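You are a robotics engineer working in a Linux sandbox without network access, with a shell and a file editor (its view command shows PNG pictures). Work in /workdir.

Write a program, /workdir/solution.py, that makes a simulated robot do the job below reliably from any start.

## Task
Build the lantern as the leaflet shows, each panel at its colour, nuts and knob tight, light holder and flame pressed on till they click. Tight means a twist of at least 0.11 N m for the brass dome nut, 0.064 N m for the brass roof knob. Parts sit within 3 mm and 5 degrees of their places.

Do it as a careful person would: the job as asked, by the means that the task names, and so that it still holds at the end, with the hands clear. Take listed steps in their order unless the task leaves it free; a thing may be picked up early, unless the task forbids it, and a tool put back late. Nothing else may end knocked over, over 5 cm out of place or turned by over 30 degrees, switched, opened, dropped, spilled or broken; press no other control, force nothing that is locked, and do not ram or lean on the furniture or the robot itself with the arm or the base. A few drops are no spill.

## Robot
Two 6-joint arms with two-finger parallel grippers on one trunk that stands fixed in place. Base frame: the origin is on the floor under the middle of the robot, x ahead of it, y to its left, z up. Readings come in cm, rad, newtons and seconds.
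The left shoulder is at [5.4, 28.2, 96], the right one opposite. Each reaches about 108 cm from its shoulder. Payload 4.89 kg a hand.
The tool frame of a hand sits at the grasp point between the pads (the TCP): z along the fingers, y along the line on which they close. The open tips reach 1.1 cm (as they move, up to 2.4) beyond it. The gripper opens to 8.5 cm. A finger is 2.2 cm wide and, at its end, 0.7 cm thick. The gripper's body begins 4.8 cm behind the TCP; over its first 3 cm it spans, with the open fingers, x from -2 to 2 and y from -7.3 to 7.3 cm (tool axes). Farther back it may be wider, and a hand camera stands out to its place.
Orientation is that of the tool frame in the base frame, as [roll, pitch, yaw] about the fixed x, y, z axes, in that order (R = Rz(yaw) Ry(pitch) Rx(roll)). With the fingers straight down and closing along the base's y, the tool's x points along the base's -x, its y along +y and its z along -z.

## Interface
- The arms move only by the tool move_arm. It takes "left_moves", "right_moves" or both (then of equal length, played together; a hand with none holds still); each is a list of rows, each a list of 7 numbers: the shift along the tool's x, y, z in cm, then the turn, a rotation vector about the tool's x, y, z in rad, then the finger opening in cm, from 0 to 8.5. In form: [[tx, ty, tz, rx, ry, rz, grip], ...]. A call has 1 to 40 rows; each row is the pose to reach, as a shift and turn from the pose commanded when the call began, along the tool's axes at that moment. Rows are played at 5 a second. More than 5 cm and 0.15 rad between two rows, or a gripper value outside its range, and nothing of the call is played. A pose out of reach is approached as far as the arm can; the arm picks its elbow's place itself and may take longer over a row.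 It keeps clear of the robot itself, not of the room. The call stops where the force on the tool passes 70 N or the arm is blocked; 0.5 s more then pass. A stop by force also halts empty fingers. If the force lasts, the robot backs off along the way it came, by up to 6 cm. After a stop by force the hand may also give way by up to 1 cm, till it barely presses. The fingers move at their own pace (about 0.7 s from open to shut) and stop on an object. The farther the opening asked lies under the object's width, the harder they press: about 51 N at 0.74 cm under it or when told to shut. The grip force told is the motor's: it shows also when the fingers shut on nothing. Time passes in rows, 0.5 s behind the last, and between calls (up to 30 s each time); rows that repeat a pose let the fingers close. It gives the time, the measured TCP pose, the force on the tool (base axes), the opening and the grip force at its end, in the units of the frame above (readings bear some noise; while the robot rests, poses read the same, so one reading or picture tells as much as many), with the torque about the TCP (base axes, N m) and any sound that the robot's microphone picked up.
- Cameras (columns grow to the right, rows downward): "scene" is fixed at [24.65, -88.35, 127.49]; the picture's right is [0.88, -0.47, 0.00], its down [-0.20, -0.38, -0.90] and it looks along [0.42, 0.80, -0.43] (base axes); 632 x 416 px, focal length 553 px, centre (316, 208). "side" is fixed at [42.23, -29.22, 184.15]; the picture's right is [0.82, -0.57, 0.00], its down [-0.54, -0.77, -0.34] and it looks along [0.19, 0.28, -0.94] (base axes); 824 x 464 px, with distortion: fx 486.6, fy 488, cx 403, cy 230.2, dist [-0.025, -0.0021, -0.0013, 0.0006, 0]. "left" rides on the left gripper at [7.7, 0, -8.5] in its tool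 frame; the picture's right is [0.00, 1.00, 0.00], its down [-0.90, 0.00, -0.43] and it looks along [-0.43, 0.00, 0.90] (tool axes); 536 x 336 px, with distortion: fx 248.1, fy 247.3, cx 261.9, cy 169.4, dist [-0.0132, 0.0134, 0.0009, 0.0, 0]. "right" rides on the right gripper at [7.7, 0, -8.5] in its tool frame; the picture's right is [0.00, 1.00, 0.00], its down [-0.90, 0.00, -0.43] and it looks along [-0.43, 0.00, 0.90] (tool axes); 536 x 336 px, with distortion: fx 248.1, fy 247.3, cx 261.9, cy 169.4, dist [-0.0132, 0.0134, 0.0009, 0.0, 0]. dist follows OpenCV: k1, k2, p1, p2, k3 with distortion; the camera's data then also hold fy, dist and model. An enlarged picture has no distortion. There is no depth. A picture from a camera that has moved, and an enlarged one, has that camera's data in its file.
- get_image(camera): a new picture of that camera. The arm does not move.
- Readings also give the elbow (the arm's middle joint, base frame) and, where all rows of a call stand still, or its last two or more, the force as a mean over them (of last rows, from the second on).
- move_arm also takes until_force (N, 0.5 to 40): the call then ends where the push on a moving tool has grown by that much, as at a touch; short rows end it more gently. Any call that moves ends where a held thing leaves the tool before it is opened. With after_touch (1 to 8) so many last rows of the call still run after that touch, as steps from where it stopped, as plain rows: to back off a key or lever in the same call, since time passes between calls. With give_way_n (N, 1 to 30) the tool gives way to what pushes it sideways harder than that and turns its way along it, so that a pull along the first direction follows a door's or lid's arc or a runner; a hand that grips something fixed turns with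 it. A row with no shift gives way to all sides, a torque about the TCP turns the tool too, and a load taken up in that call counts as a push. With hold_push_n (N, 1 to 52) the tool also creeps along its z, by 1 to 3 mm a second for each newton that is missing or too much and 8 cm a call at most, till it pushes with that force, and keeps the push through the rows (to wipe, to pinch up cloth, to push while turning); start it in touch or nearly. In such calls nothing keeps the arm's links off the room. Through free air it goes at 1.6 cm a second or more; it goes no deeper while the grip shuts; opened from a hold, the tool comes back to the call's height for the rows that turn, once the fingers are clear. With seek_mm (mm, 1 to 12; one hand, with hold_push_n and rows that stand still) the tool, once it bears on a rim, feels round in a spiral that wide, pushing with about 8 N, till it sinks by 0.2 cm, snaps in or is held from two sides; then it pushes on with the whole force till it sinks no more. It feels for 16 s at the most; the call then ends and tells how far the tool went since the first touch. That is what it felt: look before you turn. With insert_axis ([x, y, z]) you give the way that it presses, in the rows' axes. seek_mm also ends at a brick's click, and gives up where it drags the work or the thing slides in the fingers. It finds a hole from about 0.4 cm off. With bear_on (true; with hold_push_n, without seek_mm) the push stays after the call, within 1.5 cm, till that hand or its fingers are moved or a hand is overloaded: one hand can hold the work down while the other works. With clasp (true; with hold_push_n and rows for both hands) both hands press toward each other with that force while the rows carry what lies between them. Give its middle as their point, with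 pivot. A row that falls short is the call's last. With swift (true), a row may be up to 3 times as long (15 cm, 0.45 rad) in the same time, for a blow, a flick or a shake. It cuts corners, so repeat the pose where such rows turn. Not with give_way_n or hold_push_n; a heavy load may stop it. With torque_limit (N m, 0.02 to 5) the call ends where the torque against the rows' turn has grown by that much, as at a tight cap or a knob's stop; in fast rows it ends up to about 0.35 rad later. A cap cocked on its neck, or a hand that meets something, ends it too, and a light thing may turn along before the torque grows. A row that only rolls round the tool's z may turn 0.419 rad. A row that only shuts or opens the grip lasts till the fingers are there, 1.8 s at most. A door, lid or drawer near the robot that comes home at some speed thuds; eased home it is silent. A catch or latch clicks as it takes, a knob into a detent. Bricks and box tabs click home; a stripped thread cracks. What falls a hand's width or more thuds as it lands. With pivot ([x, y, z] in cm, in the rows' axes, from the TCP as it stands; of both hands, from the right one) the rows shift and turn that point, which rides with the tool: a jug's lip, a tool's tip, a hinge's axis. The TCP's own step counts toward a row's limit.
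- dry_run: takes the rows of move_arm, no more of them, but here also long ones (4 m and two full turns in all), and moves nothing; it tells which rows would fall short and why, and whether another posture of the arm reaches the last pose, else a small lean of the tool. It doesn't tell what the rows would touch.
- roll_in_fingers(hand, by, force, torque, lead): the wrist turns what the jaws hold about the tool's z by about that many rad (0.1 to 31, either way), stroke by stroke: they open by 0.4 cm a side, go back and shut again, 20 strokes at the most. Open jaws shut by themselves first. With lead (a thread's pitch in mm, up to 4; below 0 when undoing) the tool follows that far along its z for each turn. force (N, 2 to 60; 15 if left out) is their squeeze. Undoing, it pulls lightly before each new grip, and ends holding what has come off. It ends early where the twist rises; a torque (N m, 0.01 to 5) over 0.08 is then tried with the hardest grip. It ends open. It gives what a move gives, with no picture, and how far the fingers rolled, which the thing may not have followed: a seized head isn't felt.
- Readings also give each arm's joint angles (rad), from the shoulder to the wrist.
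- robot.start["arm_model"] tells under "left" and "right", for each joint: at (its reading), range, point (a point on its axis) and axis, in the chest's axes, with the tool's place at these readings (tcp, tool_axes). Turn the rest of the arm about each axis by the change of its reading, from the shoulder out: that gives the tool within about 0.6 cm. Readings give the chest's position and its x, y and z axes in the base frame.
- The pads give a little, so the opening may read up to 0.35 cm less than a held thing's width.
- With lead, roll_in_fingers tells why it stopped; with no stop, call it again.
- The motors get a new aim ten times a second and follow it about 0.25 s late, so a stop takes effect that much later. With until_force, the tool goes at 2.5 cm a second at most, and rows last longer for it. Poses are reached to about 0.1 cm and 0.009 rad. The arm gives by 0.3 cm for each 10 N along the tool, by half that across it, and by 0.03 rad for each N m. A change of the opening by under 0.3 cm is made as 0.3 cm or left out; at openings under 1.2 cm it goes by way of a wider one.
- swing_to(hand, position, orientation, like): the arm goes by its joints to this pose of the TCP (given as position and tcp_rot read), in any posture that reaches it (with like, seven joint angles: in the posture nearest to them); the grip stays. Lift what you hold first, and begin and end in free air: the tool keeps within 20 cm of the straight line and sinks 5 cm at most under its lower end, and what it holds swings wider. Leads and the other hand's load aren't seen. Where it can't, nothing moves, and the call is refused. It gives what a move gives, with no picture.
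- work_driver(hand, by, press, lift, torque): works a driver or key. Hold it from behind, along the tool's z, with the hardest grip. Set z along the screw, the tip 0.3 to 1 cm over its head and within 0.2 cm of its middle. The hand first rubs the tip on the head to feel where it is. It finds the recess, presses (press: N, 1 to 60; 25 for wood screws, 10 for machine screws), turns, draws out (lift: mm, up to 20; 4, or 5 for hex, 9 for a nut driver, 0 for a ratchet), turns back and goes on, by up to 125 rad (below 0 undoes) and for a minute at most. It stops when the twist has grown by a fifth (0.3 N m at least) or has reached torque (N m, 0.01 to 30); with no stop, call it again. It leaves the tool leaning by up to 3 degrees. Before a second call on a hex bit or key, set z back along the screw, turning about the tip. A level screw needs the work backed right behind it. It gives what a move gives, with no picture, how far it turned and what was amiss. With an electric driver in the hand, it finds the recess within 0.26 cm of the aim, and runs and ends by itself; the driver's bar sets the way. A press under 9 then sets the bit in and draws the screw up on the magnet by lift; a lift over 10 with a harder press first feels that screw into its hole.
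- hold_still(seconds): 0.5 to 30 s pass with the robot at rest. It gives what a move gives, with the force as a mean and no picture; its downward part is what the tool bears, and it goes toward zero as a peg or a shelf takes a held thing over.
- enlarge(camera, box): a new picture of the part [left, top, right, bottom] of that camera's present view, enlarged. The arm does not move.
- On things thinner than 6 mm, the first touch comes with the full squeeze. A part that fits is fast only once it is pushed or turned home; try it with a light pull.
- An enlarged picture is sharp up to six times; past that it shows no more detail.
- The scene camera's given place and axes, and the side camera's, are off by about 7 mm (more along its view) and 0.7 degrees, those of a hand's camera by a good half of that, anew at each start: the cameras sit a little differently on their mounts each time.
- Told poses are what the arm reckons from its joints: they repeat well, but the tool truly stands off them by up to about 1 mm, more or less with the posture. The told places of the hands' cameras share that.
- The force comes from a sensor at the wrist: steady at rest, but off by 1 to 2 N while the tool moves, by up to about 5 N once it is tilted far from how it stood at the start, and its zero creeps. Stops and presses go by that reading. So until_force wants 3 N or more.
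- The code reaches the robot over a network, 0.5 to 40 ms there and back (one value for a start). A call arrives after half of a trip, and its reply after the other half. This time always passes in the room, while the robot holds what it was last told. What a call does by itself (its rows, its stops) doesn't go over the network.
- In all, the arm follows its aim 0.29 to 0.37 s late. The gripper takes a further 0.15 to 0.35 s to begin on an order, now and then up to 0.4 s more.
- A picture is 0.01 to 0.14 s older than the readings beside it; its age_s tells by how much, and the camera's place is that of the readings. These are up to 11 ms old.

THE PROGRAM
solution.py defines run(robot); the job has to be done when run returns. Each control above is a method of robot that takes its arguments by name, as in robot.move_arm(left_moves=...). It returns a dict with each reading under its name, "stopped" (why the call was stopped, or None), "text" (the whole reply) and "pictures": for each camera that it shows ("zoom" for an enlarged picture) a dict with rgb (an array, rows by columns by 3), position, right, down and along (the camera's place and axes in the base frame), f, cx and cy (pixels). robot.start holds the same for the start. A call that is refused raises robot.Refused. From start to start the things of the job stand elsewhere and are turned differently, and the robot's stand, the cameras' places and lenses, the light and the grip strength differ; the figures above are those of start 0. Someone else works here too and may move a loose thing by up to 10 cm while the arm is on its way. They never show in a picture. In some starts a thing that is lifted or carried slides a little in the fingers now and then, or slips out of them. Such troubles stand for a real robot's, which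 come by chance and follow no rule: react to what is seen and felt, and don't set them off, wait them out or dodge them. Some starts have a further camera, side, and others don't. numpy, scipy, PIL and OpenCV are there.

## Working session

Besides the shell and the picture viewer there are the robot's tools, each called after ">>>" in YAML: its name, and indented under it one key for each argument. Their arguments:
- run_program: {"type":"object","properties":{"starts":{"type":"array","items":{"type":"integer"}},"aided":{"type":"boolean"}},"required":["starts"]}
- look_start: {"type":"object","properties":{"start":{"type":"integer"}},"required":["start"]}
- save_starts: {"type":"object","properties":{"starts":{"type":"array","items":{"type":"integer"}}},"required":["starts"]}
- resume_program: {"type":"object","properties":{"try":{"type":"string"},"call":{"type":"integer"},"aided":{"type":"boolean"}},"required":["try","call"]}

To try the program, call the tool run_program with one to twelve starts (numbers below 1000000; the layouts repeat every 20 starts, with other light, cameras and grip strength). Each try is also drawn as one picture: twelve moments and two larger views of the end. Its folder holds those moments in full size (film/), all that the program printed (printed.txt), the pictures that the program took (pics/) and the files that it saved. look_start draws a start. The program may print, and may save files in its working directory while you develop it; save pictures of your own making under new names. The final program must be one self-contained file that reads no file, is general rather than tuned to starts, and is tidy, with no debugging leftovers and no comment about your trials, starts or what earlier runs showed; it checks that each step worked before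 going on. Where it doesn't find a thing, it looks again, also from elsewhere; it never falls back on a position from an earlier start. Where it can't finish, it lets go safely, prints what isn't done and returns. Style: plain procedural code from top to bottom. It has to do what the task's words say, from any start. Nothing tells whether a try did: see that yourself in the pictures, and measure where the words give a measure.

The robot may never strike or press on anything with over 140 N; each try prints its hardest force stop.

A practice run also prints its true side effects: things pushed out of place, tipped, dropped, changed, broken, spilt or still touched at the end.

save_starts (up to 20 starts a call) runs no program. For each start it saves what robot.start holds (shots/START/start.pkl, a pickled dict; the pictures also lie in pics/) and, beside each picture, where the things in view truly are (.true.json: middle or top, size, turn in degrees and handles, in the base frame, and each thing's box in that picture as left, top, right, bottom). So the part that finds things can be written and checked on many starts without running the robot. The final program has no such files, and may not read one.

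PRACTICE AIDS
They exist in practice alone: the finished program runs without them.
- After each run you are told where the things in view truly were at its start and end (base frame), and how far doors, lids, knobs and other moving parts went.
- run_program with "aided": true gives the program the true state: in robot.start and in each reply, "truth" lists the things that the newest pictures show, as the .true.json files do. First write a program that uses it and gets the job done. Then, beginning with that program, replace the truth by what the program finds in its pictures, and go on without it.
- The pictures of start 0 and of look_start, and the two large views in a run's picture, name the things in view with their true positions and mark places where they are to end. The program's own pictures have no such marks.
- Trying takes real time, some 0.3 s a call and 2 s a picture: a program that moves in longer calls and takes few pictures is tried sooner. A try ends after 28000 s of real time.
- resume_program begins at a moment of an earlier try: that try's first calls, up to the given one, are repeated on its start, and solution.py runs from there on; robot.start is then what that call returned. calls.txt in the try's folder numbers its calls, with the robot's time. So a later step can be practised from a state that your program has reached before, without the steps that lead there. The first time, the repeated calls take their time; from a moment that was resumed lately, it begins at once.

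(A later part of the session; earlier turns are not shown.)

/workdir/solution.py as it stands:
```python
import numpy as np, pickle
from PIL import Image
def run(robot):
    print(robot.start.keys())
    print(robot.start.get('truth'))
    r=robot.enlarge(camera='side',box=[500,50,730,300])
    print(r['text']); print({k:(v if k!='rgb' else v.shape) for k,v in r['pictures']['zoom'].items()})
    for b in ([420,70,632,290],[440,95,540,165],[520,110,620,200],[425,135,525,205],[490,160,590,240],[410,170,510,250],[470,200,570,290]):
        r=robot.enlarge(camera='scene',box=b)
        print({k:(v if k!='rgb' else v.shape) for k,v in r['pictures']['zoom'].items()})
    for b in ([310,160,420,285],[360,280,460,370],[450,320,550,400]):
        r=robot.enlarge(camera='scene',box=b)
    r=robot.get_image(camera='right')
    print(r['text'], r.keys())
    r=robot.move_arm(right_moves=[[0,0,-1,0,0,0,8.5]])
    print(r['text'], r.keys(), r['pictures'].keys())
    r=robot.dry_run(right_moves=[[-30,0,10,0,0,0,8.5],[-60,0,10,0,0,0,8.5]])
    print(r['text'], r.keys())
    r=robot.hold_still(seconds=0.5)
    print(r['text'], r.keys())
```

>>> run_program:
  starts: [0]
  aided: true

```text
start 0: the program ran to its end; ended at 2 s after 15 calls; force stops 0; side effects: none; picture: runs/002_start0/film.png
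truly, at the start (base frame, cm): lantern base middle [74.2, -12.2, 81.9], turned -93.0 degrees; grooved corner post middle [64.6, 19.3, 80.6], turned -84.0 degrees; yellow sun panel middle [75.8, 30.4, 80.5], turned -84.0 degrees; grooved corner post middle [65.2, 12.3, 80.6], turned 6.0 degrees; green leaf panel middle [62.2, 29.1, 80.5], turned -84.0 degrees; grooved corner post middle [73.5, 20.1, 80.6], turned 96.0 degrees; blue wave panel middle [82.5, 31.1, 80.5], turned -84.0 degrees; grooved corner post middle [74.2, 13.2, 80.6], turned -84.0 degrees; pink heart panel middle [69.0, 29.7, 80.5], turned -84.0 degrees; battery tea light middle [69.5, -37.5, 76.1], turned -92.0 degrees; lantern top frame middle [81.4, -33.8, 76.1], turned -92.0 degrees; lantern roof middle [81.0, -48.3, 77.0], turned -92.0 degrees; brass dome nut middle [61.2, -21.6, 74.9], turned -169.0 degrees; brass dome nut middle [62.9, -33.3, 75.5], turned -92.0 degrees; brass dome nut middle [62.7, -38.3, 75.5], turned -92.0 degrees; brass dome nut middle [67.7, -43.1, 75.5], turned -150.0 degrees
truly, at the end (base frame, cm): lantern base middle [74.2, -12.2, 81.9], turned -93.0 degrees; grooved corner post middle [64.6, 19.3, 80.6], turned -84.0 degrees; yellow sun panel middle [75.8, 30.4, 80.5], turned -84.0 degrees; grooved corner post middle [65.2, 12.3, 80.6], turned 6.0 degrees; green leaf panel middle [62.2, 29.1, 80.5], turned -84.0 degrees; grooved corner post middle [73.5, 20.1, 80.6], turned 96.0 degrees; blue wave panel middle [82.5, 31.1, 80.5], turned -84.0 degrees; grooved corner post middle [74.2, 13.2, 80.6], turned -84.0 degrees; pink heart panel middle [69.0, 29.7, 80.5], turned -84.0 degrees; battery tea light middle [69.5, -37.5, 76.1], turned -92.0 degrees; lantern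 top frame middle [81.4, -33.8, 76.1], turned -92.0 degrees; lantern roof middle [81.0, -48.3, 77.0], turned -92.0 degrees; brass dome nut middle [61.2, -21.6, 74.9], turned -169.0 degrees; brass dome nut middle [62.9, -33.3, 75.5], turned -92.0 degrees; brass dome nut middle [62.7, -38.3, 75.5], turned -92.0 degrees; brass dome nut middle [67.7, -43.1, 75.5], turned -150.0 degrees
53
left_gripper_force: 0.0
left_joint angles: [0.042, 0.08, 0.0, 1.81, 1.892, 1.571, 0.04]
left_elbow: [9.41, 41.2, 138.41]
right_position: [51.39, -22.51, 109.37]
right_tcp_rot: [3.141, 0.0, 3.14]
right_force: [0.0, 0.2, -0.9]
right_wrist_torque: [-0.03, 0.01, 0.0]
right_gripper_width: 8.53
right_gripper_force: 0.1
right_joint angles: [0.131, -0.031, 0.0, 1.728, 1.696, 1.569, 0.133]
right_elbow: [4.62, -41.5, 138.5]
right joints allow a turn about the tool's z of: [2.793, -3.142]
chest position: [-0.01, -0.0, 96.01]
chest axes: [[1.0, 0.0, 0.0], [0.0, 1.0, 0.0], [0.0, 0.0, 1.0]] dict_keys(['stopped', 'text', 'time', 'left_position', 'left_tcp_rot', 'left_force', 'left_wrist_torque', 'left_gripper_width', 'left_gripper_force', 'left_joint angles', 'left_elbow', 'right_position', 'right_tcp_rot', 'right_force', 'right_wrist_torque', 'right_gripper_width', 'right_gripper_force', 'right_joint angles', 'right_elbow', "right joints allow a turn about the tool's z of", 'chest position', 'chest axes', 'truth', 'pictures']) dict_keys([])
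right hand would fall short: row 2 (row 2: joint 3 at its end (1 is at the shoulder); short by 19.6 cm and 0.0 rad; no clear posture reaches the last pose from here) dict_keys(['stopped', 'text', 'right hand would fall short', 'truth', 'pictures'])
time: 2.4
left_position: [56.03, 26.48, 101.82]
left_tcp_rot: [3.141, 0.0, 3.142]
left_force: [0.2, -0.1, 0.0]
left_mean force: [0.36, -0.03, -0.08]
left_wrist_torque: [0.01, 0.03, 0.0]
left_gripper_width: 8.53
left_gripper_force: 0.0
left_joint angles: [0.042, 0.08, 0.0, 1.81, 1.892, 1.571, 0.04]
left_elbow: [9.41, 41.2, 138.41]
right_position: [51.39, -22.5, 109.36]
right_tcp_rot: [3.141, 0.0, 3.14]
right_force: [-0.1, 0.2, -0.8]
right_mean force: [-0.06, 0.13, -0.76]
right_wrist_torque: [-0.03, -0.02, -0.01]
right_gripper_width: 8.53
right_gripper_force: 0.1
right_joint angles: [0.131, -0.031, 0.0, 1.728, 1.696, 1.569, 0.133]
right_elbow: [4.62, -41.5, 138.5]
chest position: [-0.01, -0.0, 96.01]
chest axes: [[1.0, 0.0, 0.0], [0.0, 1.0, 0.0], [0.0, 0.0, 1.0]] dict_keys(['stopped', 'text', 'time', 'left_position', 'left_tcp_rot', 'left_force', 'left_mean force', 'left_wrist_torque', 'left_gripper_width', 'left_gripper_force', 'left_joint angles', 'left_elbow', 'right_position', 'right_tcp_rot', 'right_force', 'right_mean force', 'right_wrist_torque', 'right_gripper_width', 'right_gripper_force', 'right_joint angles', 'right_elbow', 'chest position', 'chest axes', 'truth', 'pictures'])
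```

```bash
cd /workdir; ls -R runs/002_start0 | head -70; head -c 1500 runs/002_start0/printed.txt; grep -n "position': " runs/002_start0/printed.txt | cut -c1-400; cat runs/002_start0/calls.txt | cut -c1-200
```

```text
runs/002_start0:
calls.txt
film
film.png
pics
printed.txt
solution.py

runs/002_start0/film:
00_0s.png
01_0s.png
02_0s.png
03_0s.png
04_0s.png
05_0s.png
06_2s.png
07_2s.png
08_2s.png
09_2s.png
10_2s.png
11_2s.png

runs/002_start0/pics:
000_left.json
000_left.png
000_right.json
000_right.png
000_scene.json
000_scene.png
000_side.json
000_side.png
001_zoom.json
001_zoom.png
002_zoom.json
002_zoom.png
003_zoom.json
003_zoom.png
004_zoom.json
004_zoom.png
005_zoom.json
005_zoom.png
006_zoom.json
006_zoom.png
007_zoom.json
007_zoom.png
008_zoom.json
008_zoom.png
009_zoom.json
009_zoom.png
010_zoom.json
010_zoom.png
011_zoom.json
011_zoom.png
012_right.json
012_right.png
dict_keys(['stopped', 'text', 'time', 'left_position', 'left_tcp_rot', 'left_force', 'left_wrist_torque', 'left_gripper_width', 'left_gripper_force', 'left_joint angles', 'left_elbow', 'right_position', 'right_tcp_rot', 'right_force', 'right_wrist_torque', 'right_gripper_width', 'right_gripper_force', 'right_joint angles', 'right_elbow', 'chest position', 'chest axes', 'truth', 'pictures', 'arm_model'])
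[{'name': 'lantern base', 'centre': [74.2, -12.2, 81.9], 'size': [14.0, 14.0, 15.7], 'yaw': -93.0, 'tilt': 0, 'foot_top_z': [74.0, 89.7]}, {'name': 'grooved corner post', 'centre': [64.6, 19.3, 80.6], 'size': [2.2, 2.2, 12.0], 'yaw': -84.0, 'tilt': 0, 'foot_top_z': [74.6, 86.6]}, {'name': 'yellow sun panel', 'centre': [75.8, 30.4, 80.5], 'size': [8.6, 0.3, 11.9], 'yaw': -84.0, 'tilt': 1, 'foot_top_z': [74.6, 86.5]}, {'name': 'grooved corner post', 'centre': [65.2, 12.3, 80.6], 'size': [2.2, 2.2, 12.0], 'yaw': 6.0, 'tilt': 0, 'foot_top_z': [74.6, 86.6]}, {'name': 'green leaf panel', 'centre': [62.2, 29.1, 80.5], 'size': [8.6, 0.3, 11.9], 'yaw': -84.0, 'tilt': 1, 'foot_top_z': [74.6, 86.5]}, {'name': 'grooved corner post', 'centre': [73.5, 20.1, 80.6], 'size': [2.2, 2.2, 12.0], 'yaw': 96.0, 'tilt': 0, 'foot_top_z': [74.6, 86.6]}, {'name': 'blue wave panel', 'centre': [82.5, 31.1, 80.5], 'size': [8.6, 0.3, 11.9], 'yaw': -84.0, 'tilt': 1, 'foot_top_z': [74.6, 86.5]}, {'name': 'grooved corner post', 'centre': [74.2, 13.2, 80.6], 'size': [2.2, 2.2, 12.0], 'yaw': -84.0, 'tilt': 0, 'f4:{'position': array([ 42.23, -29.22, 184.15]), 'right': array([ 0.82  , -0.5724,  0.    ]), 'down': array([-0.5387, -0.7718, -0.3377]), 'along': array([ 0.1933,  0.2769, -0.9413]), 'f': 885.9, 'cx': 26.5, 'cy': 330.9, 'age_s': 0.117, 'rgb': (460, 824, 3)}
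5:{'position': array([ 24.65, -88.35, 127.49]), 'right': array([ 0.883 , -0.4694,  0.    ]), 'down': array([-0.2034, -0.3826, -0.9013]), 'along': array([ 0.4231,  0.7958, -0.4333]), 'f': 1046.3, 'cx': 34.5, 'cy': 260.9, 'age_s': 0.116, 'rgb': (416, 632, 3)}
6:{'position': array([ 24.65, -88.35, 127.49]), 'right': array([ 0.883 , -0.4694,  0.    ]), 'down': array([-0.2034, -0.3826, -0.9013]), 'along': array([ 0.4231,  0.7958, -0.4333]), 'f': 3288.5, 'cx': -718.1, 'cy': 671.5, 'age_s': 0.122, 'rgb': (416, 632, 3)}
7:{'position': array([ 24.65, -88.35, 127.49]), 'right': array([ 0.883 , -0.4694,  0.    ]), 'down': array([-0.2034, -0.3826, -0.9013]), 'along': array([ 0.4231,  0.7958, -0.4333]), 'f': 2557.7, 'cx': -828.6, 'cy': 453.0, 'age_s': 0.109, 'rgb': (416, 632, 3)}
8:{'position': array([ 24.65, -88.35, 127.49]), 'right': array([ 0.883 , -0.4694,  0.    ]), 'down': array([-0.2034, -0.3826, -0.9013]), 'along': array([ 0.4231,  0.7958, -0.4333]), 'f': 3288.5, 'cx': -628.9, 'cy': 433.8, 'age_s': 0.116, 'rgb': (416, 632, 3)}
9:{'position': array([ 24.65, -88.35, 127.49]), 'right': array([ 0.883 , -0.4694,  0.    ]), 'down': array([-0.2034, -0.3826, -0.9013]), 'along': array([ 0.4231,  0.7958, -0.4333]), 'f': 2877.4, 'cx': -848.8, 'cy': 249.6, 'age_s': 0.122, 'rgb': (416, 632, 3)}
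10:{'position': array([ 24.65, -88.35, 127.49]), 'right': array([ 0.883 , -0.4694,  0.    ]), 'down': array([-0.2034, -0.3826, -0.9013]), 'along': array([ 0.4231,  0.7958, -0.4333]), 'f': 2877.4, 'cx': -432.8, 'cy': 197.6, 'age_s': 0.119, 'rgb': (416, 632, 3)}
11:{'position': array([ 24.65, -88.35, 127.49]), 'right': array([ 0.883 , -0.4694,  0.    ]), 'down': array([-0.2034, -0.3826, -0.9013]), 'along': array([ 0.4231,  0.7958, -0.4333]), 'f': 2557.7, 'cx': -626.9, 'cy': 37.0, 'age_s': 0.126, 'rgb': (416, 632, 3)}
1 0.1 s enlarge
2 0.1 s enlarge
3 0.1 s enlarge
4 0.2 s enlarge
5 0.2 s enlarge
6 0.2 s enlarge
7 0.3 s enlarge
8 0.3 s enlarge
9 0.3 s enlarge
10 0.4 s enlarge
11 0.4 s enlarge
12 0.5 s get_image
13 1.3 s move_arm
14 1.3 s dry_run
15 2.4 s hold_still
```

```bash
cd /workdir; cat > mont.py <<'E'
import sys
from PIL import Image, ImageDraw
def mont(files,out,cols=2,w=None):
    ims=[Image.open(f).convert('RGB') for f in files]
    if w: ims=[im.resize((w,int(w*im.size[1]/im.size[0])),Image.LANCZOS) for im in ims]
    W=max(i.size[0] for i in ims);H=max(i.size[1] for i in ims)
    M=Image.new('RGB',(W*cols,H*((len(ims)+cols-1)//cols)))
    for k,(im,f) in enumerate(zip(ims,files)):
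        ImageDraw.Draw(im).text((3,3),f.split('/')[-1][:-4],fill=(255,255,0))
        M.paste(im,((k%cols)*W,(k//cols)*H))
    M.save(out)
if __name__=='__main__':
    a=sys.argv[1:]
    mont(a[3:],a[0],int(a[1]),int(a[2]) or None)
E
P=runs/002_start0/pics; python3 mont.py /tmp/a.png 2 0 $P/00{3,4,5,6,7,8}_zoom.png;  python3 mont.py /tmp/b.png 2 0 $P/0{01,09,10,11}_zoom.png
```

```text
(no output)
```

View /tmp/a.png

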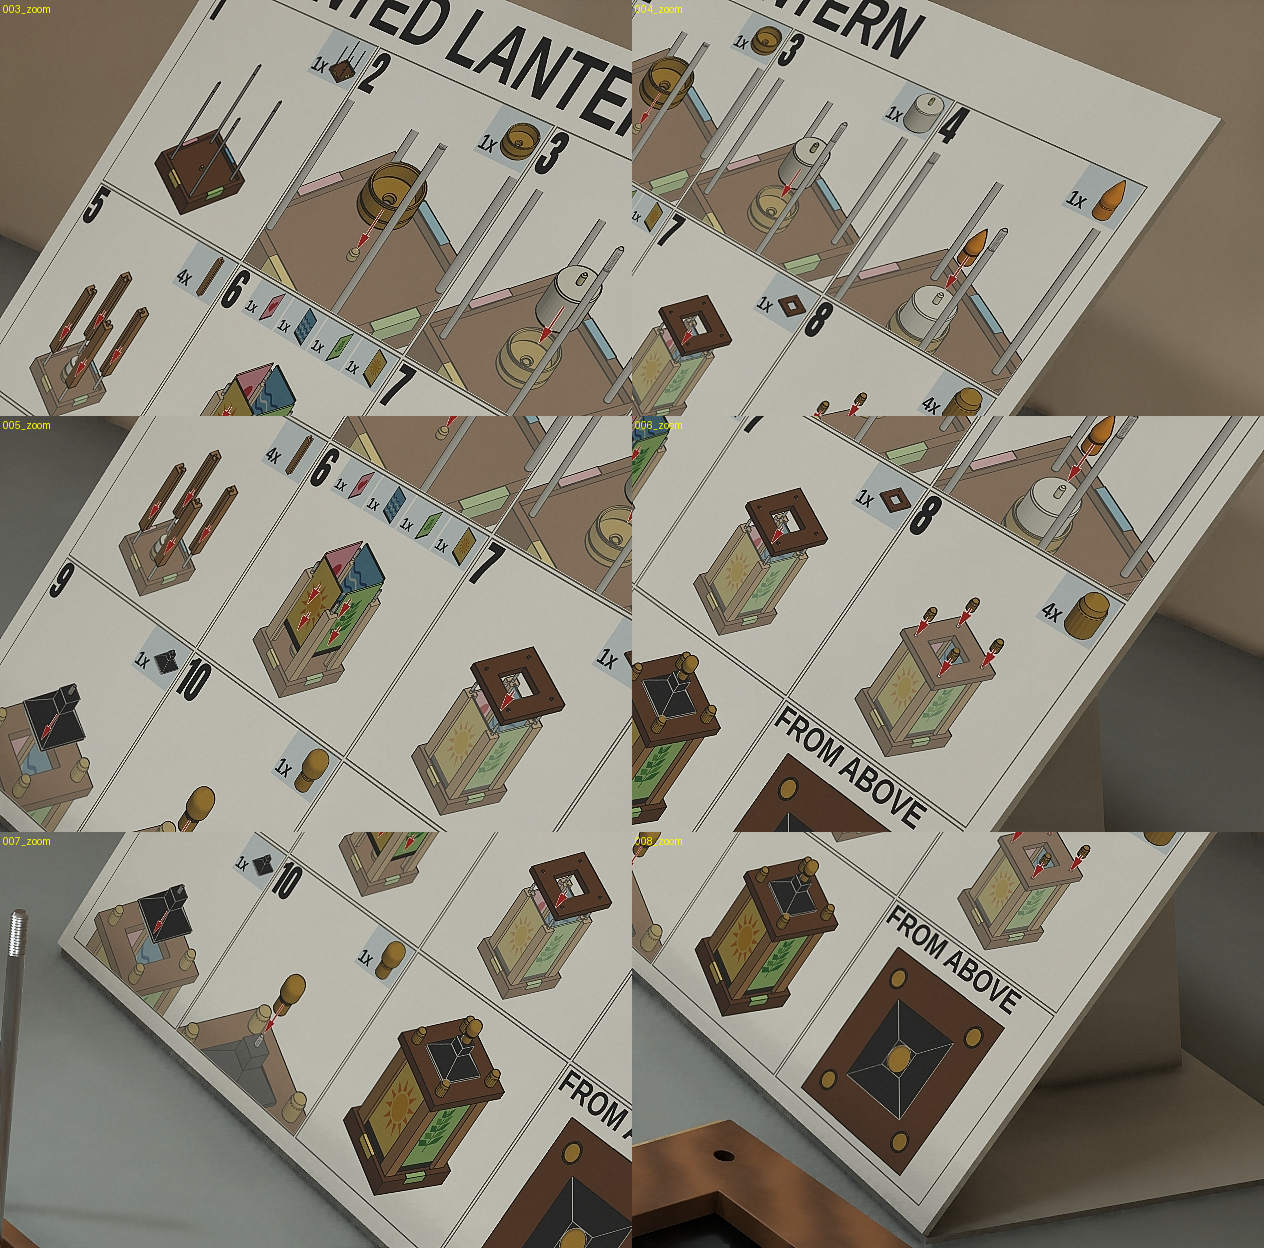

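View /tmp/b.png

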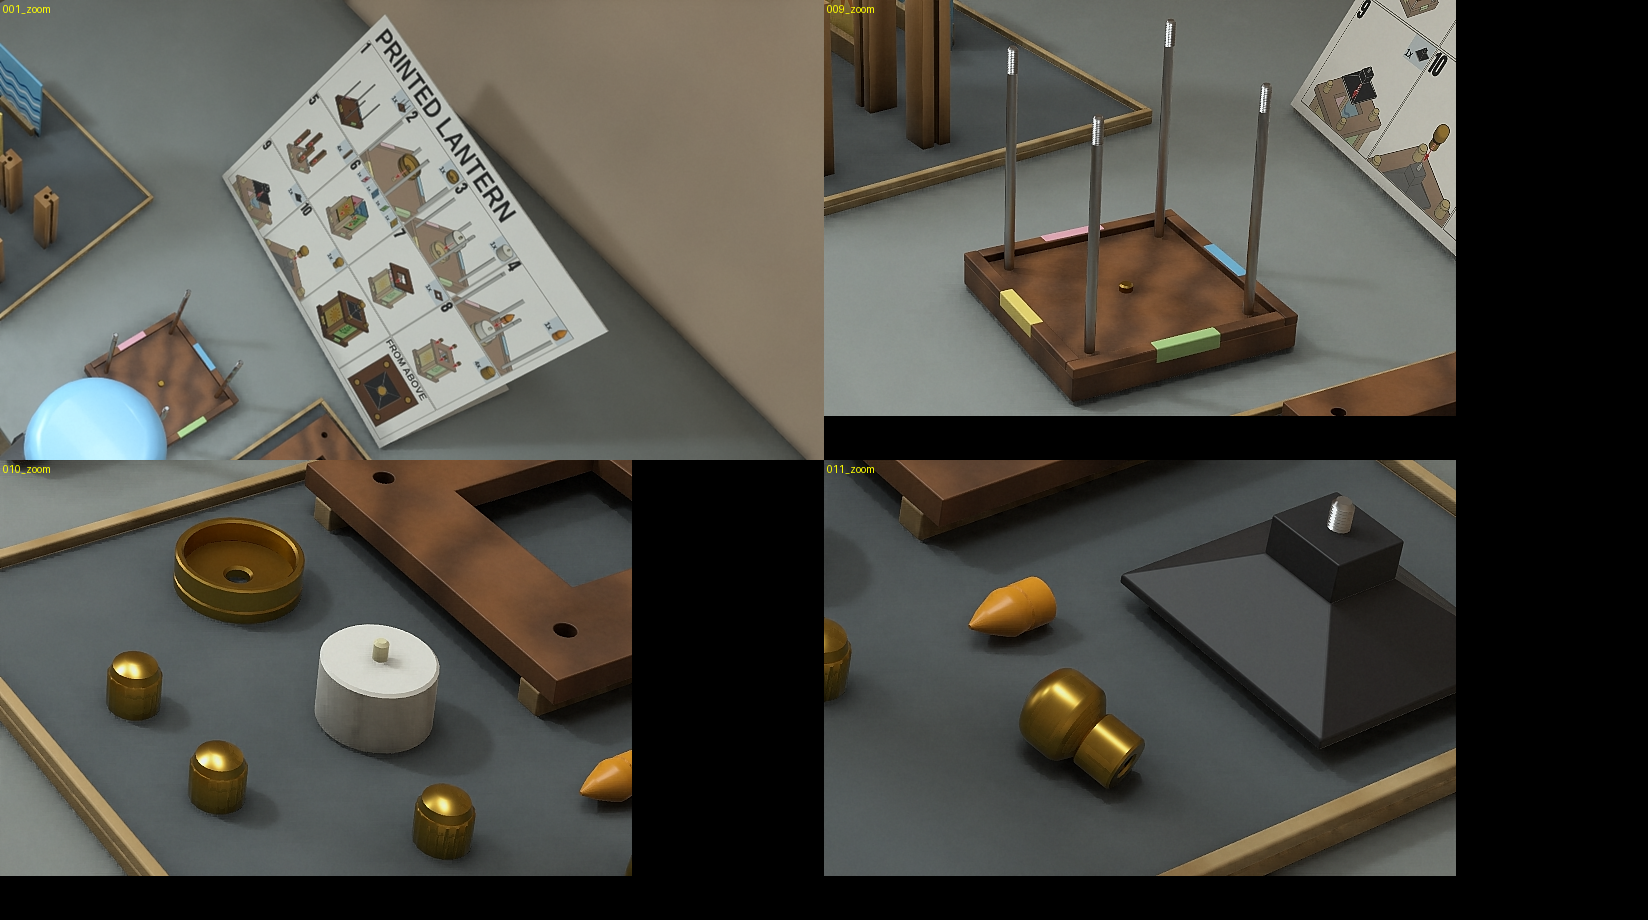

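```bash
mkdir -p /workdir/src /workdir/dev; cd /workdir
cat > dev/kin.py <<'E'
import pickle, numpy as np
from scipy.spatial.transform import Rotation as Ro
d=pickle.load(open('/workdir/shots/0/start.pkl','rb'))
for h in ('left','right'):
    m=d['arm_model'][h]
    P=np.array(m['point']);A=np.array(m['axis']);at=np.array(m['at'])
    def fk(q):
        T=np.eye(4); pts=[]
        for i in range(7):
            pts.append(T[:3,:3]@P[i]+T[:3,3])
            if i==2: continue
            R=Ro.from_rotvec(A[i]/np.linalg.norm(A[i])*(q[i]-at[i])).as_matrix()
            S=np.eye(4);S[:3,:3]=R;S[:3,3]=P[i]-R@P[i];T=T@S
        E=np.eye(4);E[:3,:3]=np.array(m['tool_axes']).T;E[:3,3]=m['tcp']
        return T@E,pts
    for q in ([0,0,0,0,0,0,0],[0,0,0,np.pi/2,np.pi/2,np.pi/2,0]):
        T,pts=fk(q); print(h,q); print(np.round(T,3)); print(np.round(pts,2))
E
python3 dev/kin.py; grep -E "==|blue|base|post" tab.txt | python3 -c "
import sys,re,numpy as np
for l in sys.stdin:
    if l.startswith('=='): print('\n',l.split()[2],end=': '); continue
    x,y=map(float,re.findall(r'\[([-\d.]+), ([-\d.]+)',l)[0])
    print(l.split()[1][:4], '%.0f/%.0f'%(np.hypot(x-6,y-42),np.hypot(x-6,y+42)),end='  ')
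"
```

```text
left [0, 0, 0, 0, 0, 0, 0]
[[-1.    -0.     0.    15.992]
 [-0.    -0.    -1.     4.397]
 [ 0.    -1.     0.    81.704]
 [ 0.     0.     0.     1.   ]]
[[ 6.   42.    0.  ]
 [ 6.   28.2   0.  ]
 [ 6.   28.2   0.  ]
 [ 6.   41.3  42.5 ]
 [ 6.   41.3  81.7 ]
 [ 5.99 28.6  81.7 ]
 [15.99 18.6  81.71]]
left [0, 0, 0, 1.5707963267948966, 1.5707963267948966, 1.5707963267948966, 0]
[[-1.    -0.     0.    55.198]
 [-0.     1.    -0.    28.6  ]
 [-0.    -0.    -1.    18.297]
 [ 0.     0.     0.     1.   ]]
[[ 6.   42.    0.  ]
 [ 6.   28.2   0.  ]
 [ 6.   28.2   0.  ]
 [ 6.   41.3  42.5 ]
 [45.2  41.3  42.5 ]
 [45.2  28.6  42.5 ]
 [55.2  28.59 32.5 ]]
right [0, 0, 0, 0, 0, 0, 0]
[[-1.     0.     0.    16.01 ]
 [ 0.     0.     1.    -4.396]
 [ 0.     1.    -0.    81.687]
 [ 0.     0.     0.     1.   ]]
[[  6.   -42.     0.  ]
 [  6.   -28.2    0.  ]
 [  6.   -28.2    0.  ]
 [  6.   -41.3   42.5 ]
 [  6.   -41.3   81.69]
 [  6.   -28.6   81.69]
 [ 16.   -18.6   81.69]]
right [0, 0, 0, 1.5707963267948966, 1.5707963267948966, 1.5707963267948966, 0]
[[ -1.      0.     -0.     55.203]
 [  0.      1.     -0.    -28.606]
 [  0.     -0.     -1.     18.295]
 [  0.      0.      0.      1.   ]]
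[[  6.   -42.     0.  ]
 [  6.   -28.2    0.  ]
 [  6.   -28.2    0.  ]
 [  6.   -41.3   42.5 ]
 [ 45.19 -41.3   42.5 ]
 [ 45.2  -28.6   42.5 ]
 [ 55.2  -28.6   32.49]]

 0: wave 77/106  corn 63/85  corn 66/80  corn 71/92  corn 74/88  base 87/74  
 1: wave 91/109  corn 79/84  corn 76/88  corn 87/91  corn 84/95  base 100/84  
 2: wave 81/102  corn 67/77  corn 64/82  corn 75/83  corn 73/88  base 91/75  
 3: wave 79/95  corn 68/70  corn 64/75  corn 75/76  corn 72/81  base 91/68  
 4: wave 76/99  corn 62/79  corn 66/74  corn 70/85  corn 74/81  base 88/71  
 5: wave 80/97  corn 67/76  corn 71/72  corn 75/83  corn 78/79  base 94/72  
 6: wave 83/108  corn 70/83  corn 67/87  corn 78/90  corn 76/94  base 93/81  
 7: wave 87/108  corn 74/82  corn 71/87  corn 82/89  corn 79/93  base 94/78  
 8: wave 81/112  corn 66/86  corn 64/91  corn 75/93  corn 73/98  base 90/85  
 9: wave 80/113  corn 62/92  corn 64/87  corn 71/99  corn 73/94  base 83/80  
 10: wave 73/109  corn 56/89  corn 58/84  corn 65/95  corn 67/90  base 78/75  
 11: wave 72/104  corn 59/79  corn 56/84  corn 67/85  corn 65/90  base 83/74  
 12: wave 82/102  corn 67/76  corn 65/82  corn 76/83  corn 74/88  base 92/75  
 13: wave 75/106  corn 58/81  corn 57/87  corn 67/87  corn 65/92  base 82/74  
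 14: wave 87/104  corn 73/79  corn 71/84  corn 81/85  corn 79/90  base 98/78  
 15: wave 78/109  corn 63/83  corn 61/89  corn 71/90  corn 69/95  base 84/78  
 16: wave 84/110  corn 69/84  corn 67/89  corn 77/91  corn 75/96  base 93/82  
 17: wave 87/104  corn 73/82  corn 77/79  corn 81/90  corn 84/86  base 97/77  
 18: wave 79/98  corn 69/72  corn 65/77  corn 77/80  corn 73/84  base 94/73  
 19: wave 88/113  corn 72/92  corn 75/88  corn 80/99  corn 83/95  base 97/85  
```

```bash
cd /workdir; cat > src/core.py <<'E'
import numpy as np
import cv2
from scipy.spatial.transform import Rotation
from scipy.optimize import least_squares

UP = np.array([0.0, 0.0, 1.0])
S = {}


def vec(*a):
    return np.array(a, float)


def unit(v):
    return np.asarray(v, float) / np.linalg.norm(v)


def rot(v):
    return Rotation.from_rotvec(np.asarray(v, float)).as_matrix()


def rotvec(R):
    return Rotation.from_matrix(R).as_rotvec()


def rz(a):
    return rot([0, 0, a])


def frame(p=(0, 0, 0), R=np.eye(3)):
    T = np.eye(4)
    T[:3, :3], T[:3, 3] = R, p
    return T


def inv(T):
    return frame(-T[:3, :3].T @ T[:3, 3], T[:3, :3].T)


def apply(T, p):
    return np.asarray(p, float) @ T[:3, :3].T + T[:3, 3]


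def down(p, yaw=0.0, lean=0.0):
    return frame(p, rz(yaw) @ np.diag([-1.0, 1.0, -1.0]) @ rot([0, -lean, 0]))


def note(reply):
    for k, v in reply.items():
        if k not in ('pictures',):
            S[k] = v
    return reply


def tcp(hand):
    return frame(S[hand + '_position'], Rotation.from_euler('xyz', S[hand + '_tcp_rot']).as_matrix())


def rows_to(T0, T1, grip, step=4.0, turn=0.14):
    D = inv(T0) @ T1
    r = rotvec(D[:3, :3])
    n = int(max(1, np.ceil(np.linalg.norm(D[:3, 3]) / step), np.ceil(np.linalg.norm(r) / turn)))
    return [[*(D[:3, 3] * k / n), *(r * k / n), grip] for k in range(1, n + 1)]


def go(hand, T, grip=None, step=4.0, turn=0.14, **kw):
    if grip is not None:
        S['grip', hand] = grip
    rows = [[float(x) for x in r] for r in rows_to(tcp(hand), T, S['grip', hand], step, turn)]
    assert len(rows) <= 40
    return note(S['robot'].move_arm(**{hand + '_moves': rows}, **kw))


def begin(robot):
    S.clear()
    S['robot'] = robot
    note(robot.start)
    S['grip', 'left'] = S['grip', 'right'] = 8.5
E
cat > dev/x1.py <<'E'

import time
def told_cam(hand):
    a=unit([-0.4308,0,0.9024]); r=vec(0,1,0); d=np.cross(a,r)
    return tcp(hand)@frame([7.7,0,-8.5],np.array([r,d,a]).T)
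def zoom_at(hand,p,half):
    q=apply(inv(told_cam(hand)),p); u=261.9+248.1*q[0]/q[2]; v=169.4+247.3*q[1]/q[2]; h=248*half/q[2]
    r=S['robot'].enlarge(camera=hand,box=[int(u-h*1.6),int(v-h),int(u+h*1.6),int(v+h)])
    z=r['pictures']['zoom']; print('zoom',hand,np.round([u,v,h],1),z['f'],z['cx'],z['cy'],z['rgb'].shape)
def mv(hand,T,**k):
    t=time.time(); r=go(hand,T,**k); D=inv(T)@tcp(hand)
    print('mv',hand,np.round(tcp(hand)[:3,3]-T[:3,3],3),np.round(rotvec(D[:3,:3]),4),r['stopped'],S['time'],S[hand+'_force'])
def run(robot):
    begin(robot)
    mv('right',down([70,-38,104]))
    r=robot.enlarge(camera='right',box=[0,0,536,336]); print({k:v for k,v in r['pictures']['zoom'].items() if k!='rgb'}, r.keys())
    mv('right',down([68,-40,88]))
    robot.enlarge(camera='right',box=[0,0,536,336])
    for yaw in (0,1.57,-1.57):
        mv('right',down([69.7,-31,84],yaw)); zoom_at('right',[69.7,-31,75.3],3.2)
        mv('right',down([69.5,-37.5,84],yaw)); zoom_at('right',[69.5,-37.5,76.3],3.2)
        mv('right',down([62.7,-38.3,83],yaw)); zoom_at('right',[62.7,-38.3,75.5],2.0)
        mv('right',down([73.5,-43.5,84],yaw)); zoom_at('right',[73.5,-43.5,75.3],3.2)
        mv('right',down([72,-50,84],yaw)); zoom_at('right',[72,-50,75.3],3.5)
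        mv('right',down([81,-48.3,86],yaw)); zoom_at('right',[81,-48.3,77],5.2)
        mv('right',down([79,-33.8,90],yaw)); zoom_at('right',[81.4,-33.8,76],9.2)
    mv('right',down([70,-33.8,98],0))
    for yaw in (0,1.57,-1.57):
        mv('right',down([73,-12.2,98],yaw)); zoom_at('right',[74.2,-12.2,78],11)
        zoom_at('right',[74.2,-12.2,75.6],2.5)
        zoom_at('right',[69.2,-17,89],2.0)
    mv('right',down([60,-32,100],0))
    for yaw in (0,1.57,-1.57):
        mv('left',down([64.6,19.3,93],yaw)); zoom_at('left',[64.6,19.3,86.6],2.3); zoom_at('left',[64.6,19.3,81],5.3)
        mv('left',down([62.2,29.1,93],yaw)); zoom_at('left',[62.2,29.1,81],7)
    robot.enlarge(camera='scene',box=[200,120,320,220])
    robot.enlarge(camera='scene',box=[410,360,470,415])
E
cat src/core.py dev/x1.py > solution.py
```

```text
(no output)
```

>>> run_program:
  starts: [0]

```text
start 0: the program ran to its end; ended at 68 s after 77 calls; force stops 0; side effects: none; picture: runs/003_start0/film.png
truly, at the start (base frame, cm): lantern base middle [74.2, -12.2, 81.9], turned -93.0 degrees; grooved corner post middle [64.6, 19.3, 80.6], turned -84.0 degrees; yellow sun panel middle [75.8, 30.4, 80.5], turned -84.0 degrees; grooved corner post middle [65.2, 12.3, 80.6], turned 6.0 degrees; green leaf panel middle [62.2, 29.1, 80.5], turned -84.0 degrees; grooved corner post middle [73.5, 20.1, 80.6], turned 96.0 degrees; blue wave panel middle [82.5, 31.1, 80.5], turned -84.0 degrees; grooved corner post middle [74.2, 13.2, 80.6], turned -84.0 degrees; pink heart panel middle [69.0, 29.7, 80.5], turned -84.0 degrees; battery tea light middle [69.5, -37.5, 76.1], turned -92.0 degrees; lantern top frame middle [81.4, -33.8, 76.1], turned -92.0 degrees; lantern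 roof middle [81.0, -48.3, 77.0], turned -92.0 degrees; brass dome nut middle [61.2, -21.6, 74.9], turned -169.0 degrees; brass dome nut middle [62.9, -33.3, 75.5], turned -92.0 degrees; brass dome nut middle [62.7, -38.3, 75.5], turned -92.0 degrees; brass dome nut middle [67.7, -43.1, 75.5], turned -150.0 degrees
truly, at the end (base frame, cm): lantern base middle [74.2, -12.2, 81.9], turned -93.0 degrees; grooved corner post middle [64.6, 19.3, 80.6], turned -84.0 degrees; yellow sun panel middle [75.8, 30.4, 80.5], turned -84.0 degrees; grooved corner post middle [65.2, 12.3, 80.6], turned 6.0 degrees; green leaf panel middle [62.2, 29.1, 80.5], turned -84.0 degrees; grooved corner post middle [73.5, 20.1, 80.6], turned 96.0 degrees; blue wave panel middle [82.5, 31.1, 80.5], turned -84.0 degrees; grooved corner post middle [74.2, 13.2, 80.6], turned -84.0 degrees; pink heart panel middle [69.0, 29.7, 80.5], turned -84.0 degrees; battery tea light middle [69.5, -37.5, 76.1], turned -92.0 degrees; lantern top frame middle [81.4, -33.8, 76.1], turned -92.0 degrees; lantern roof middle [81.0, -48.3, 77.0], turned -92.0 degrees; brass dome nut middle [61.2, -21.6, 74.9], turned -169.0 degrees; brass dome nut middle [62.9, -33.3, 75.5], turned -92.0 degrees; brass dome nut middle [62.7, -38.3, 75.5], turned -92.0 degrees; brass dome nut middle [67.7, -43.1, 75.5], turned -150.0 degrees
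 269.3 189.0 (332, 536, 3)
mv right [0.01 0.   0.02] [-0.0066  0.002  -0.0024] None 37.8 [-0.3, -0.2, 0.0]
zoom right [261.  163.4  46. ] 890.4 272.9 189.0 (332, 536, 3)
mv right [-0.04 -0.04 -0.05] [ 0.0016 -0.     -0.0014] None 40.0 [-0.4, -0.1, -0.2]
zoom right [262.6 161.5  67.7] 601.6 267.6 186.5 (332, 536, 3)
mv right [ 0.09 -0.02 -0.01] [ 0.0016 -0.003  -0.0014] None 41.4 [0.0, -0.1, 0.0]
zoom right [286.4 140.1  96.7] 423.5 226.7 217.5 (332, 536, 3)
mv right [-0.03  0.02  0.01] [ 0.0056 -0.002   0.0046] None 44.7 [0.0, 0.1, -0.4]
mv right [0.01 0.06 0.11] [-0.0046  0.006   0.0056] None 46.5 [-0.2, -0.5, -0.1]
zoom right [260.7 134.5  91.9] 444.0 271.2 229.9 (332, 536, 3)
zoom right [260.7 129.   19.5] 2100.6 283.9 513.6 (332, 536, 3)
zoom right [192.5 113.2  28.2] 1430.5 672.4 495.9 (332, 536, 3)
mv right [ 0.   -0.09 -0.03] [ 0.0016 -0.002  -0.0076] None 49.7 [0.0, 0.0, -0.1]
zoom right [251.9 124.4  94. ] 434.8 286.2 246.1 (332, 536, 3)
zoom right [252.6 119.3  19.9] 2044.8 349.7 583.4 (332, 536, 3)
zoom right [317.9  99.5  29.1] 1404.4 -48.0 567.1 (332, 536, 3)
mv right [-0.01  0.07 -0.01] [-0.0026  0.0021  1.4166] None 53.1 [-0.2, 0.2, 0.1]
zoom right [264.  114.5  95.6] 425.7 265.1 261.8 (332, 536, 3)
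zoom right [263.9 110.1  20.2] 1995.8 255.0 650.3 (332, 536, 3)
zoom right [311.7 210.5  23.6] 1706.3 -70.5 -114.5 (332, 536, 3)
mv right [12.9  19.91 -1.97] [-4.5000e-03 -5.0000e-04  2.9866e+00] None 54.0 [0.0, -0.1, -0.3]
mv left [ 0.02  0.01 -0.04] [-0.0026  0.001   0.0016] None 55.5 [0.0, -0.4, 0.6]
zoom left [261.5 177.3  34.1] 1206.2 272.3 128.8 (332, 536, 3)
zoom left [261.4 148.1  60.4] 676.1 270.4 226.0 (332, 536, 3)
mv left [-0.03  0.01  0.02] [ 0.0036 -0.002  -0.0004] None 56.8 [0.0, -0.3, 0.6]
zoom left [262.3 148.   79.5] 514.1 267.7 211.7 (332, 536, 3)
mv left [-0.03 -0.03 -0.08] [-0.0056 -0.002  -0.0006] None 59.9 [0.1, -0.1, -0.1]
zoom left [260.9 178.   34.2] 1188.9 274.6 127.0 (332, 536, 3)
zoom left [260.8 148.4  60.4] 681.6 271.7 225.1 (332, 536, 3)
mv left [0.04 0.03 0.03] [ 0.0036  0.005  -0.0006] None 61.4 [0.3, -1.0, -0.1]
zoom left [262.8 148.3  79.4] 514.1 267.7 211.7 (332, 536, 3)
mv left [-0.04 -0.04  0.01] [0.0004 0.009  0.0046] None 66.7 [0.8, -0.5, 0.8]
zoom left [262.5 177.4  34. ] 1206.2 267.3 128.8 (332, 536, 3)
zoom left [262.4 148.7  60.1] 681.6 267.7 225.1 (332, 536, 3)
mv left [-0.04  0.02 -0.14] [-0.0036 -0.007  -0.0064] None 68.0 [0.8, 0.4, 0.2]
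zoom left [261.9 147.9  80.1] 507.8 268.8 211.2 (332, 536, 3)
```

```bash
cd /workdir; head -12 runs/003_start0/printed.txt | cut -c1-500; P=runs/003_start0/pics; ls $P | grep png | tr '\n' ' '; python3 mont.py /tmp/a.png 3 0 $P/00{1,2,3,4,5,6,7,8,9}_zoom.png $P/01{3,4,5}_zoom.png; python3 mont.py /tmp/b.png 3 0 $P/02{4,5,6,7}_zoom.png $P/03{3,4,5,6,7,8}_zoom.png $P/04{2,3}_zoom.png
```

```text
mv right [-0.01 -0.02 -0.04] [-0.0016  0.002   0.0016] None 2.1 [-0.5, 0.2, 0.2]
{'position': array([ 62.32, -38.08, 112.47]), 'right': array([0.0023, 1.    , 0.0021]), 'down': array([ 0.9031, -0.003 ,  0.4294]), 'along': array([ 4.294e-01,  9.000e-04, -9.031e-01]), 'f': 243.4, 'cx': 264.5, 'cy': 167.5, 'age_s': 0.111} dict_keys(['stopped', 'text', '0.98 times; it has an f, cx and cy of its own', 'pictures'])
mv right [-0.03  0.01  0.03] [-0.0016 -0.      0.0016] None 3.8 [0.1, 0.2, 0.1]
mv right [0.07 0.03 0.  ] [0.0016 0.002  0.0016] None 5.1 [-0.1, -0.4, -0.2]
zoom right [261.7 162.7  42.2] 975.5 269.3 195.1 (332, 536, 3)
mv right [ 0.02 -0.08 -0.01] [-0.0036  0.     -0.0076] None 6.2 [-0.2, 0.3, -0.2]
zoom right [262.6 168.8  44.3] 919.9 267.6 169.3 (332, 536, 3)
mv right [-0.06  0.05  0.  ] [ 0.0036 -0.009   0.0016] None 7.2 [0.2, -0.1, -0.1]
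zoom right [261.6 170.1  27.9] 1464.0 273.2 162.1 (332, 536, 3)
mv right [ 0.09  0.01 -0.06] [-0.0016  0.005   0.0016] None 8.7 [0.1, 0.2, -0.4]
zoom right [261.6 163.1  42.3] 964.2 271.2 192.8 (332, 536, 3)
mv right [-0.04 -0.02  0.01] [-0.0036  0.004   0.0016] None 9.8 [-0.3, 0.1, 0.3]
000_left.png 000_right.png 000_scene.png 000_side.png 002_zoom.png 004_zoom.png 007_zoom.png 009_zoom.png 011_zoom.png 013_zoom.png 015_zoom.png 018_zoom.png 020_zoom.png 023_zoom.png 025_zoom.png 027_zoom.png 029_zoom.png 032_zoom.png 034_zoom.png 036_zoom.png 039_zoom.png 041_zoom.png 043_zoom.png 045_zoom.png 048_zoom.png 050_zoom.png 052_zoom.png 056_zoom.png 057_zoom.png 058_zoom.png 061_zoom.png 062_zoom.png 063_zoom.png 065_zoom.png 066_zoom.png 067_zoom.png 071_zoom.png 072_zoom.png 074_zoom.png 076_zoom.png 077_zoom.png 080_zoom.png 083_zoom.png 084_zoom.png 086_zoom.png 087_zoom.png 088_zoom.png Traceback (most recent call last):
  File "/workdir/mont.py", line 14, in <module>
    mont(a[3:],a[0],int(a[1]),int(a[2]) or None)
    ~~~~^^^^^^^^^^^^^^^^^^^^^^^^^^^^^^^^^^^^^^^^
  File "/workdir/mont.py", line 4, in mont
    ims=[Image.open(f).convert('RGB') for f in files]
         ~~~~~~~~~~^^^
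    fp = builtins.open(filename, "rb")
FileNotFoundError: [Errno 2] No such file or directory: 'runs/003_start0/pics/001_zoom.png'
Traceback (most recent call last):
  File "/workdir/mont.py", line 14, in <module>
    mont(a[3:],a[0],int(a[1]),int(a[2]) or None)
    ~~~~^^^^^^^^^^^^^^^^^^^^^^^^^^^^^^^^^^^^^^^^
  File "/workdir/mont.py", line 4, in mont
    ims=[Image.open(f).convert('RGB') for f in files]
         ~~~~~~~~~~^^^
FileNotFoundError: [Errno 2] No such file or directory: 'runs/003_start0/pics/024_zoom.png'
```

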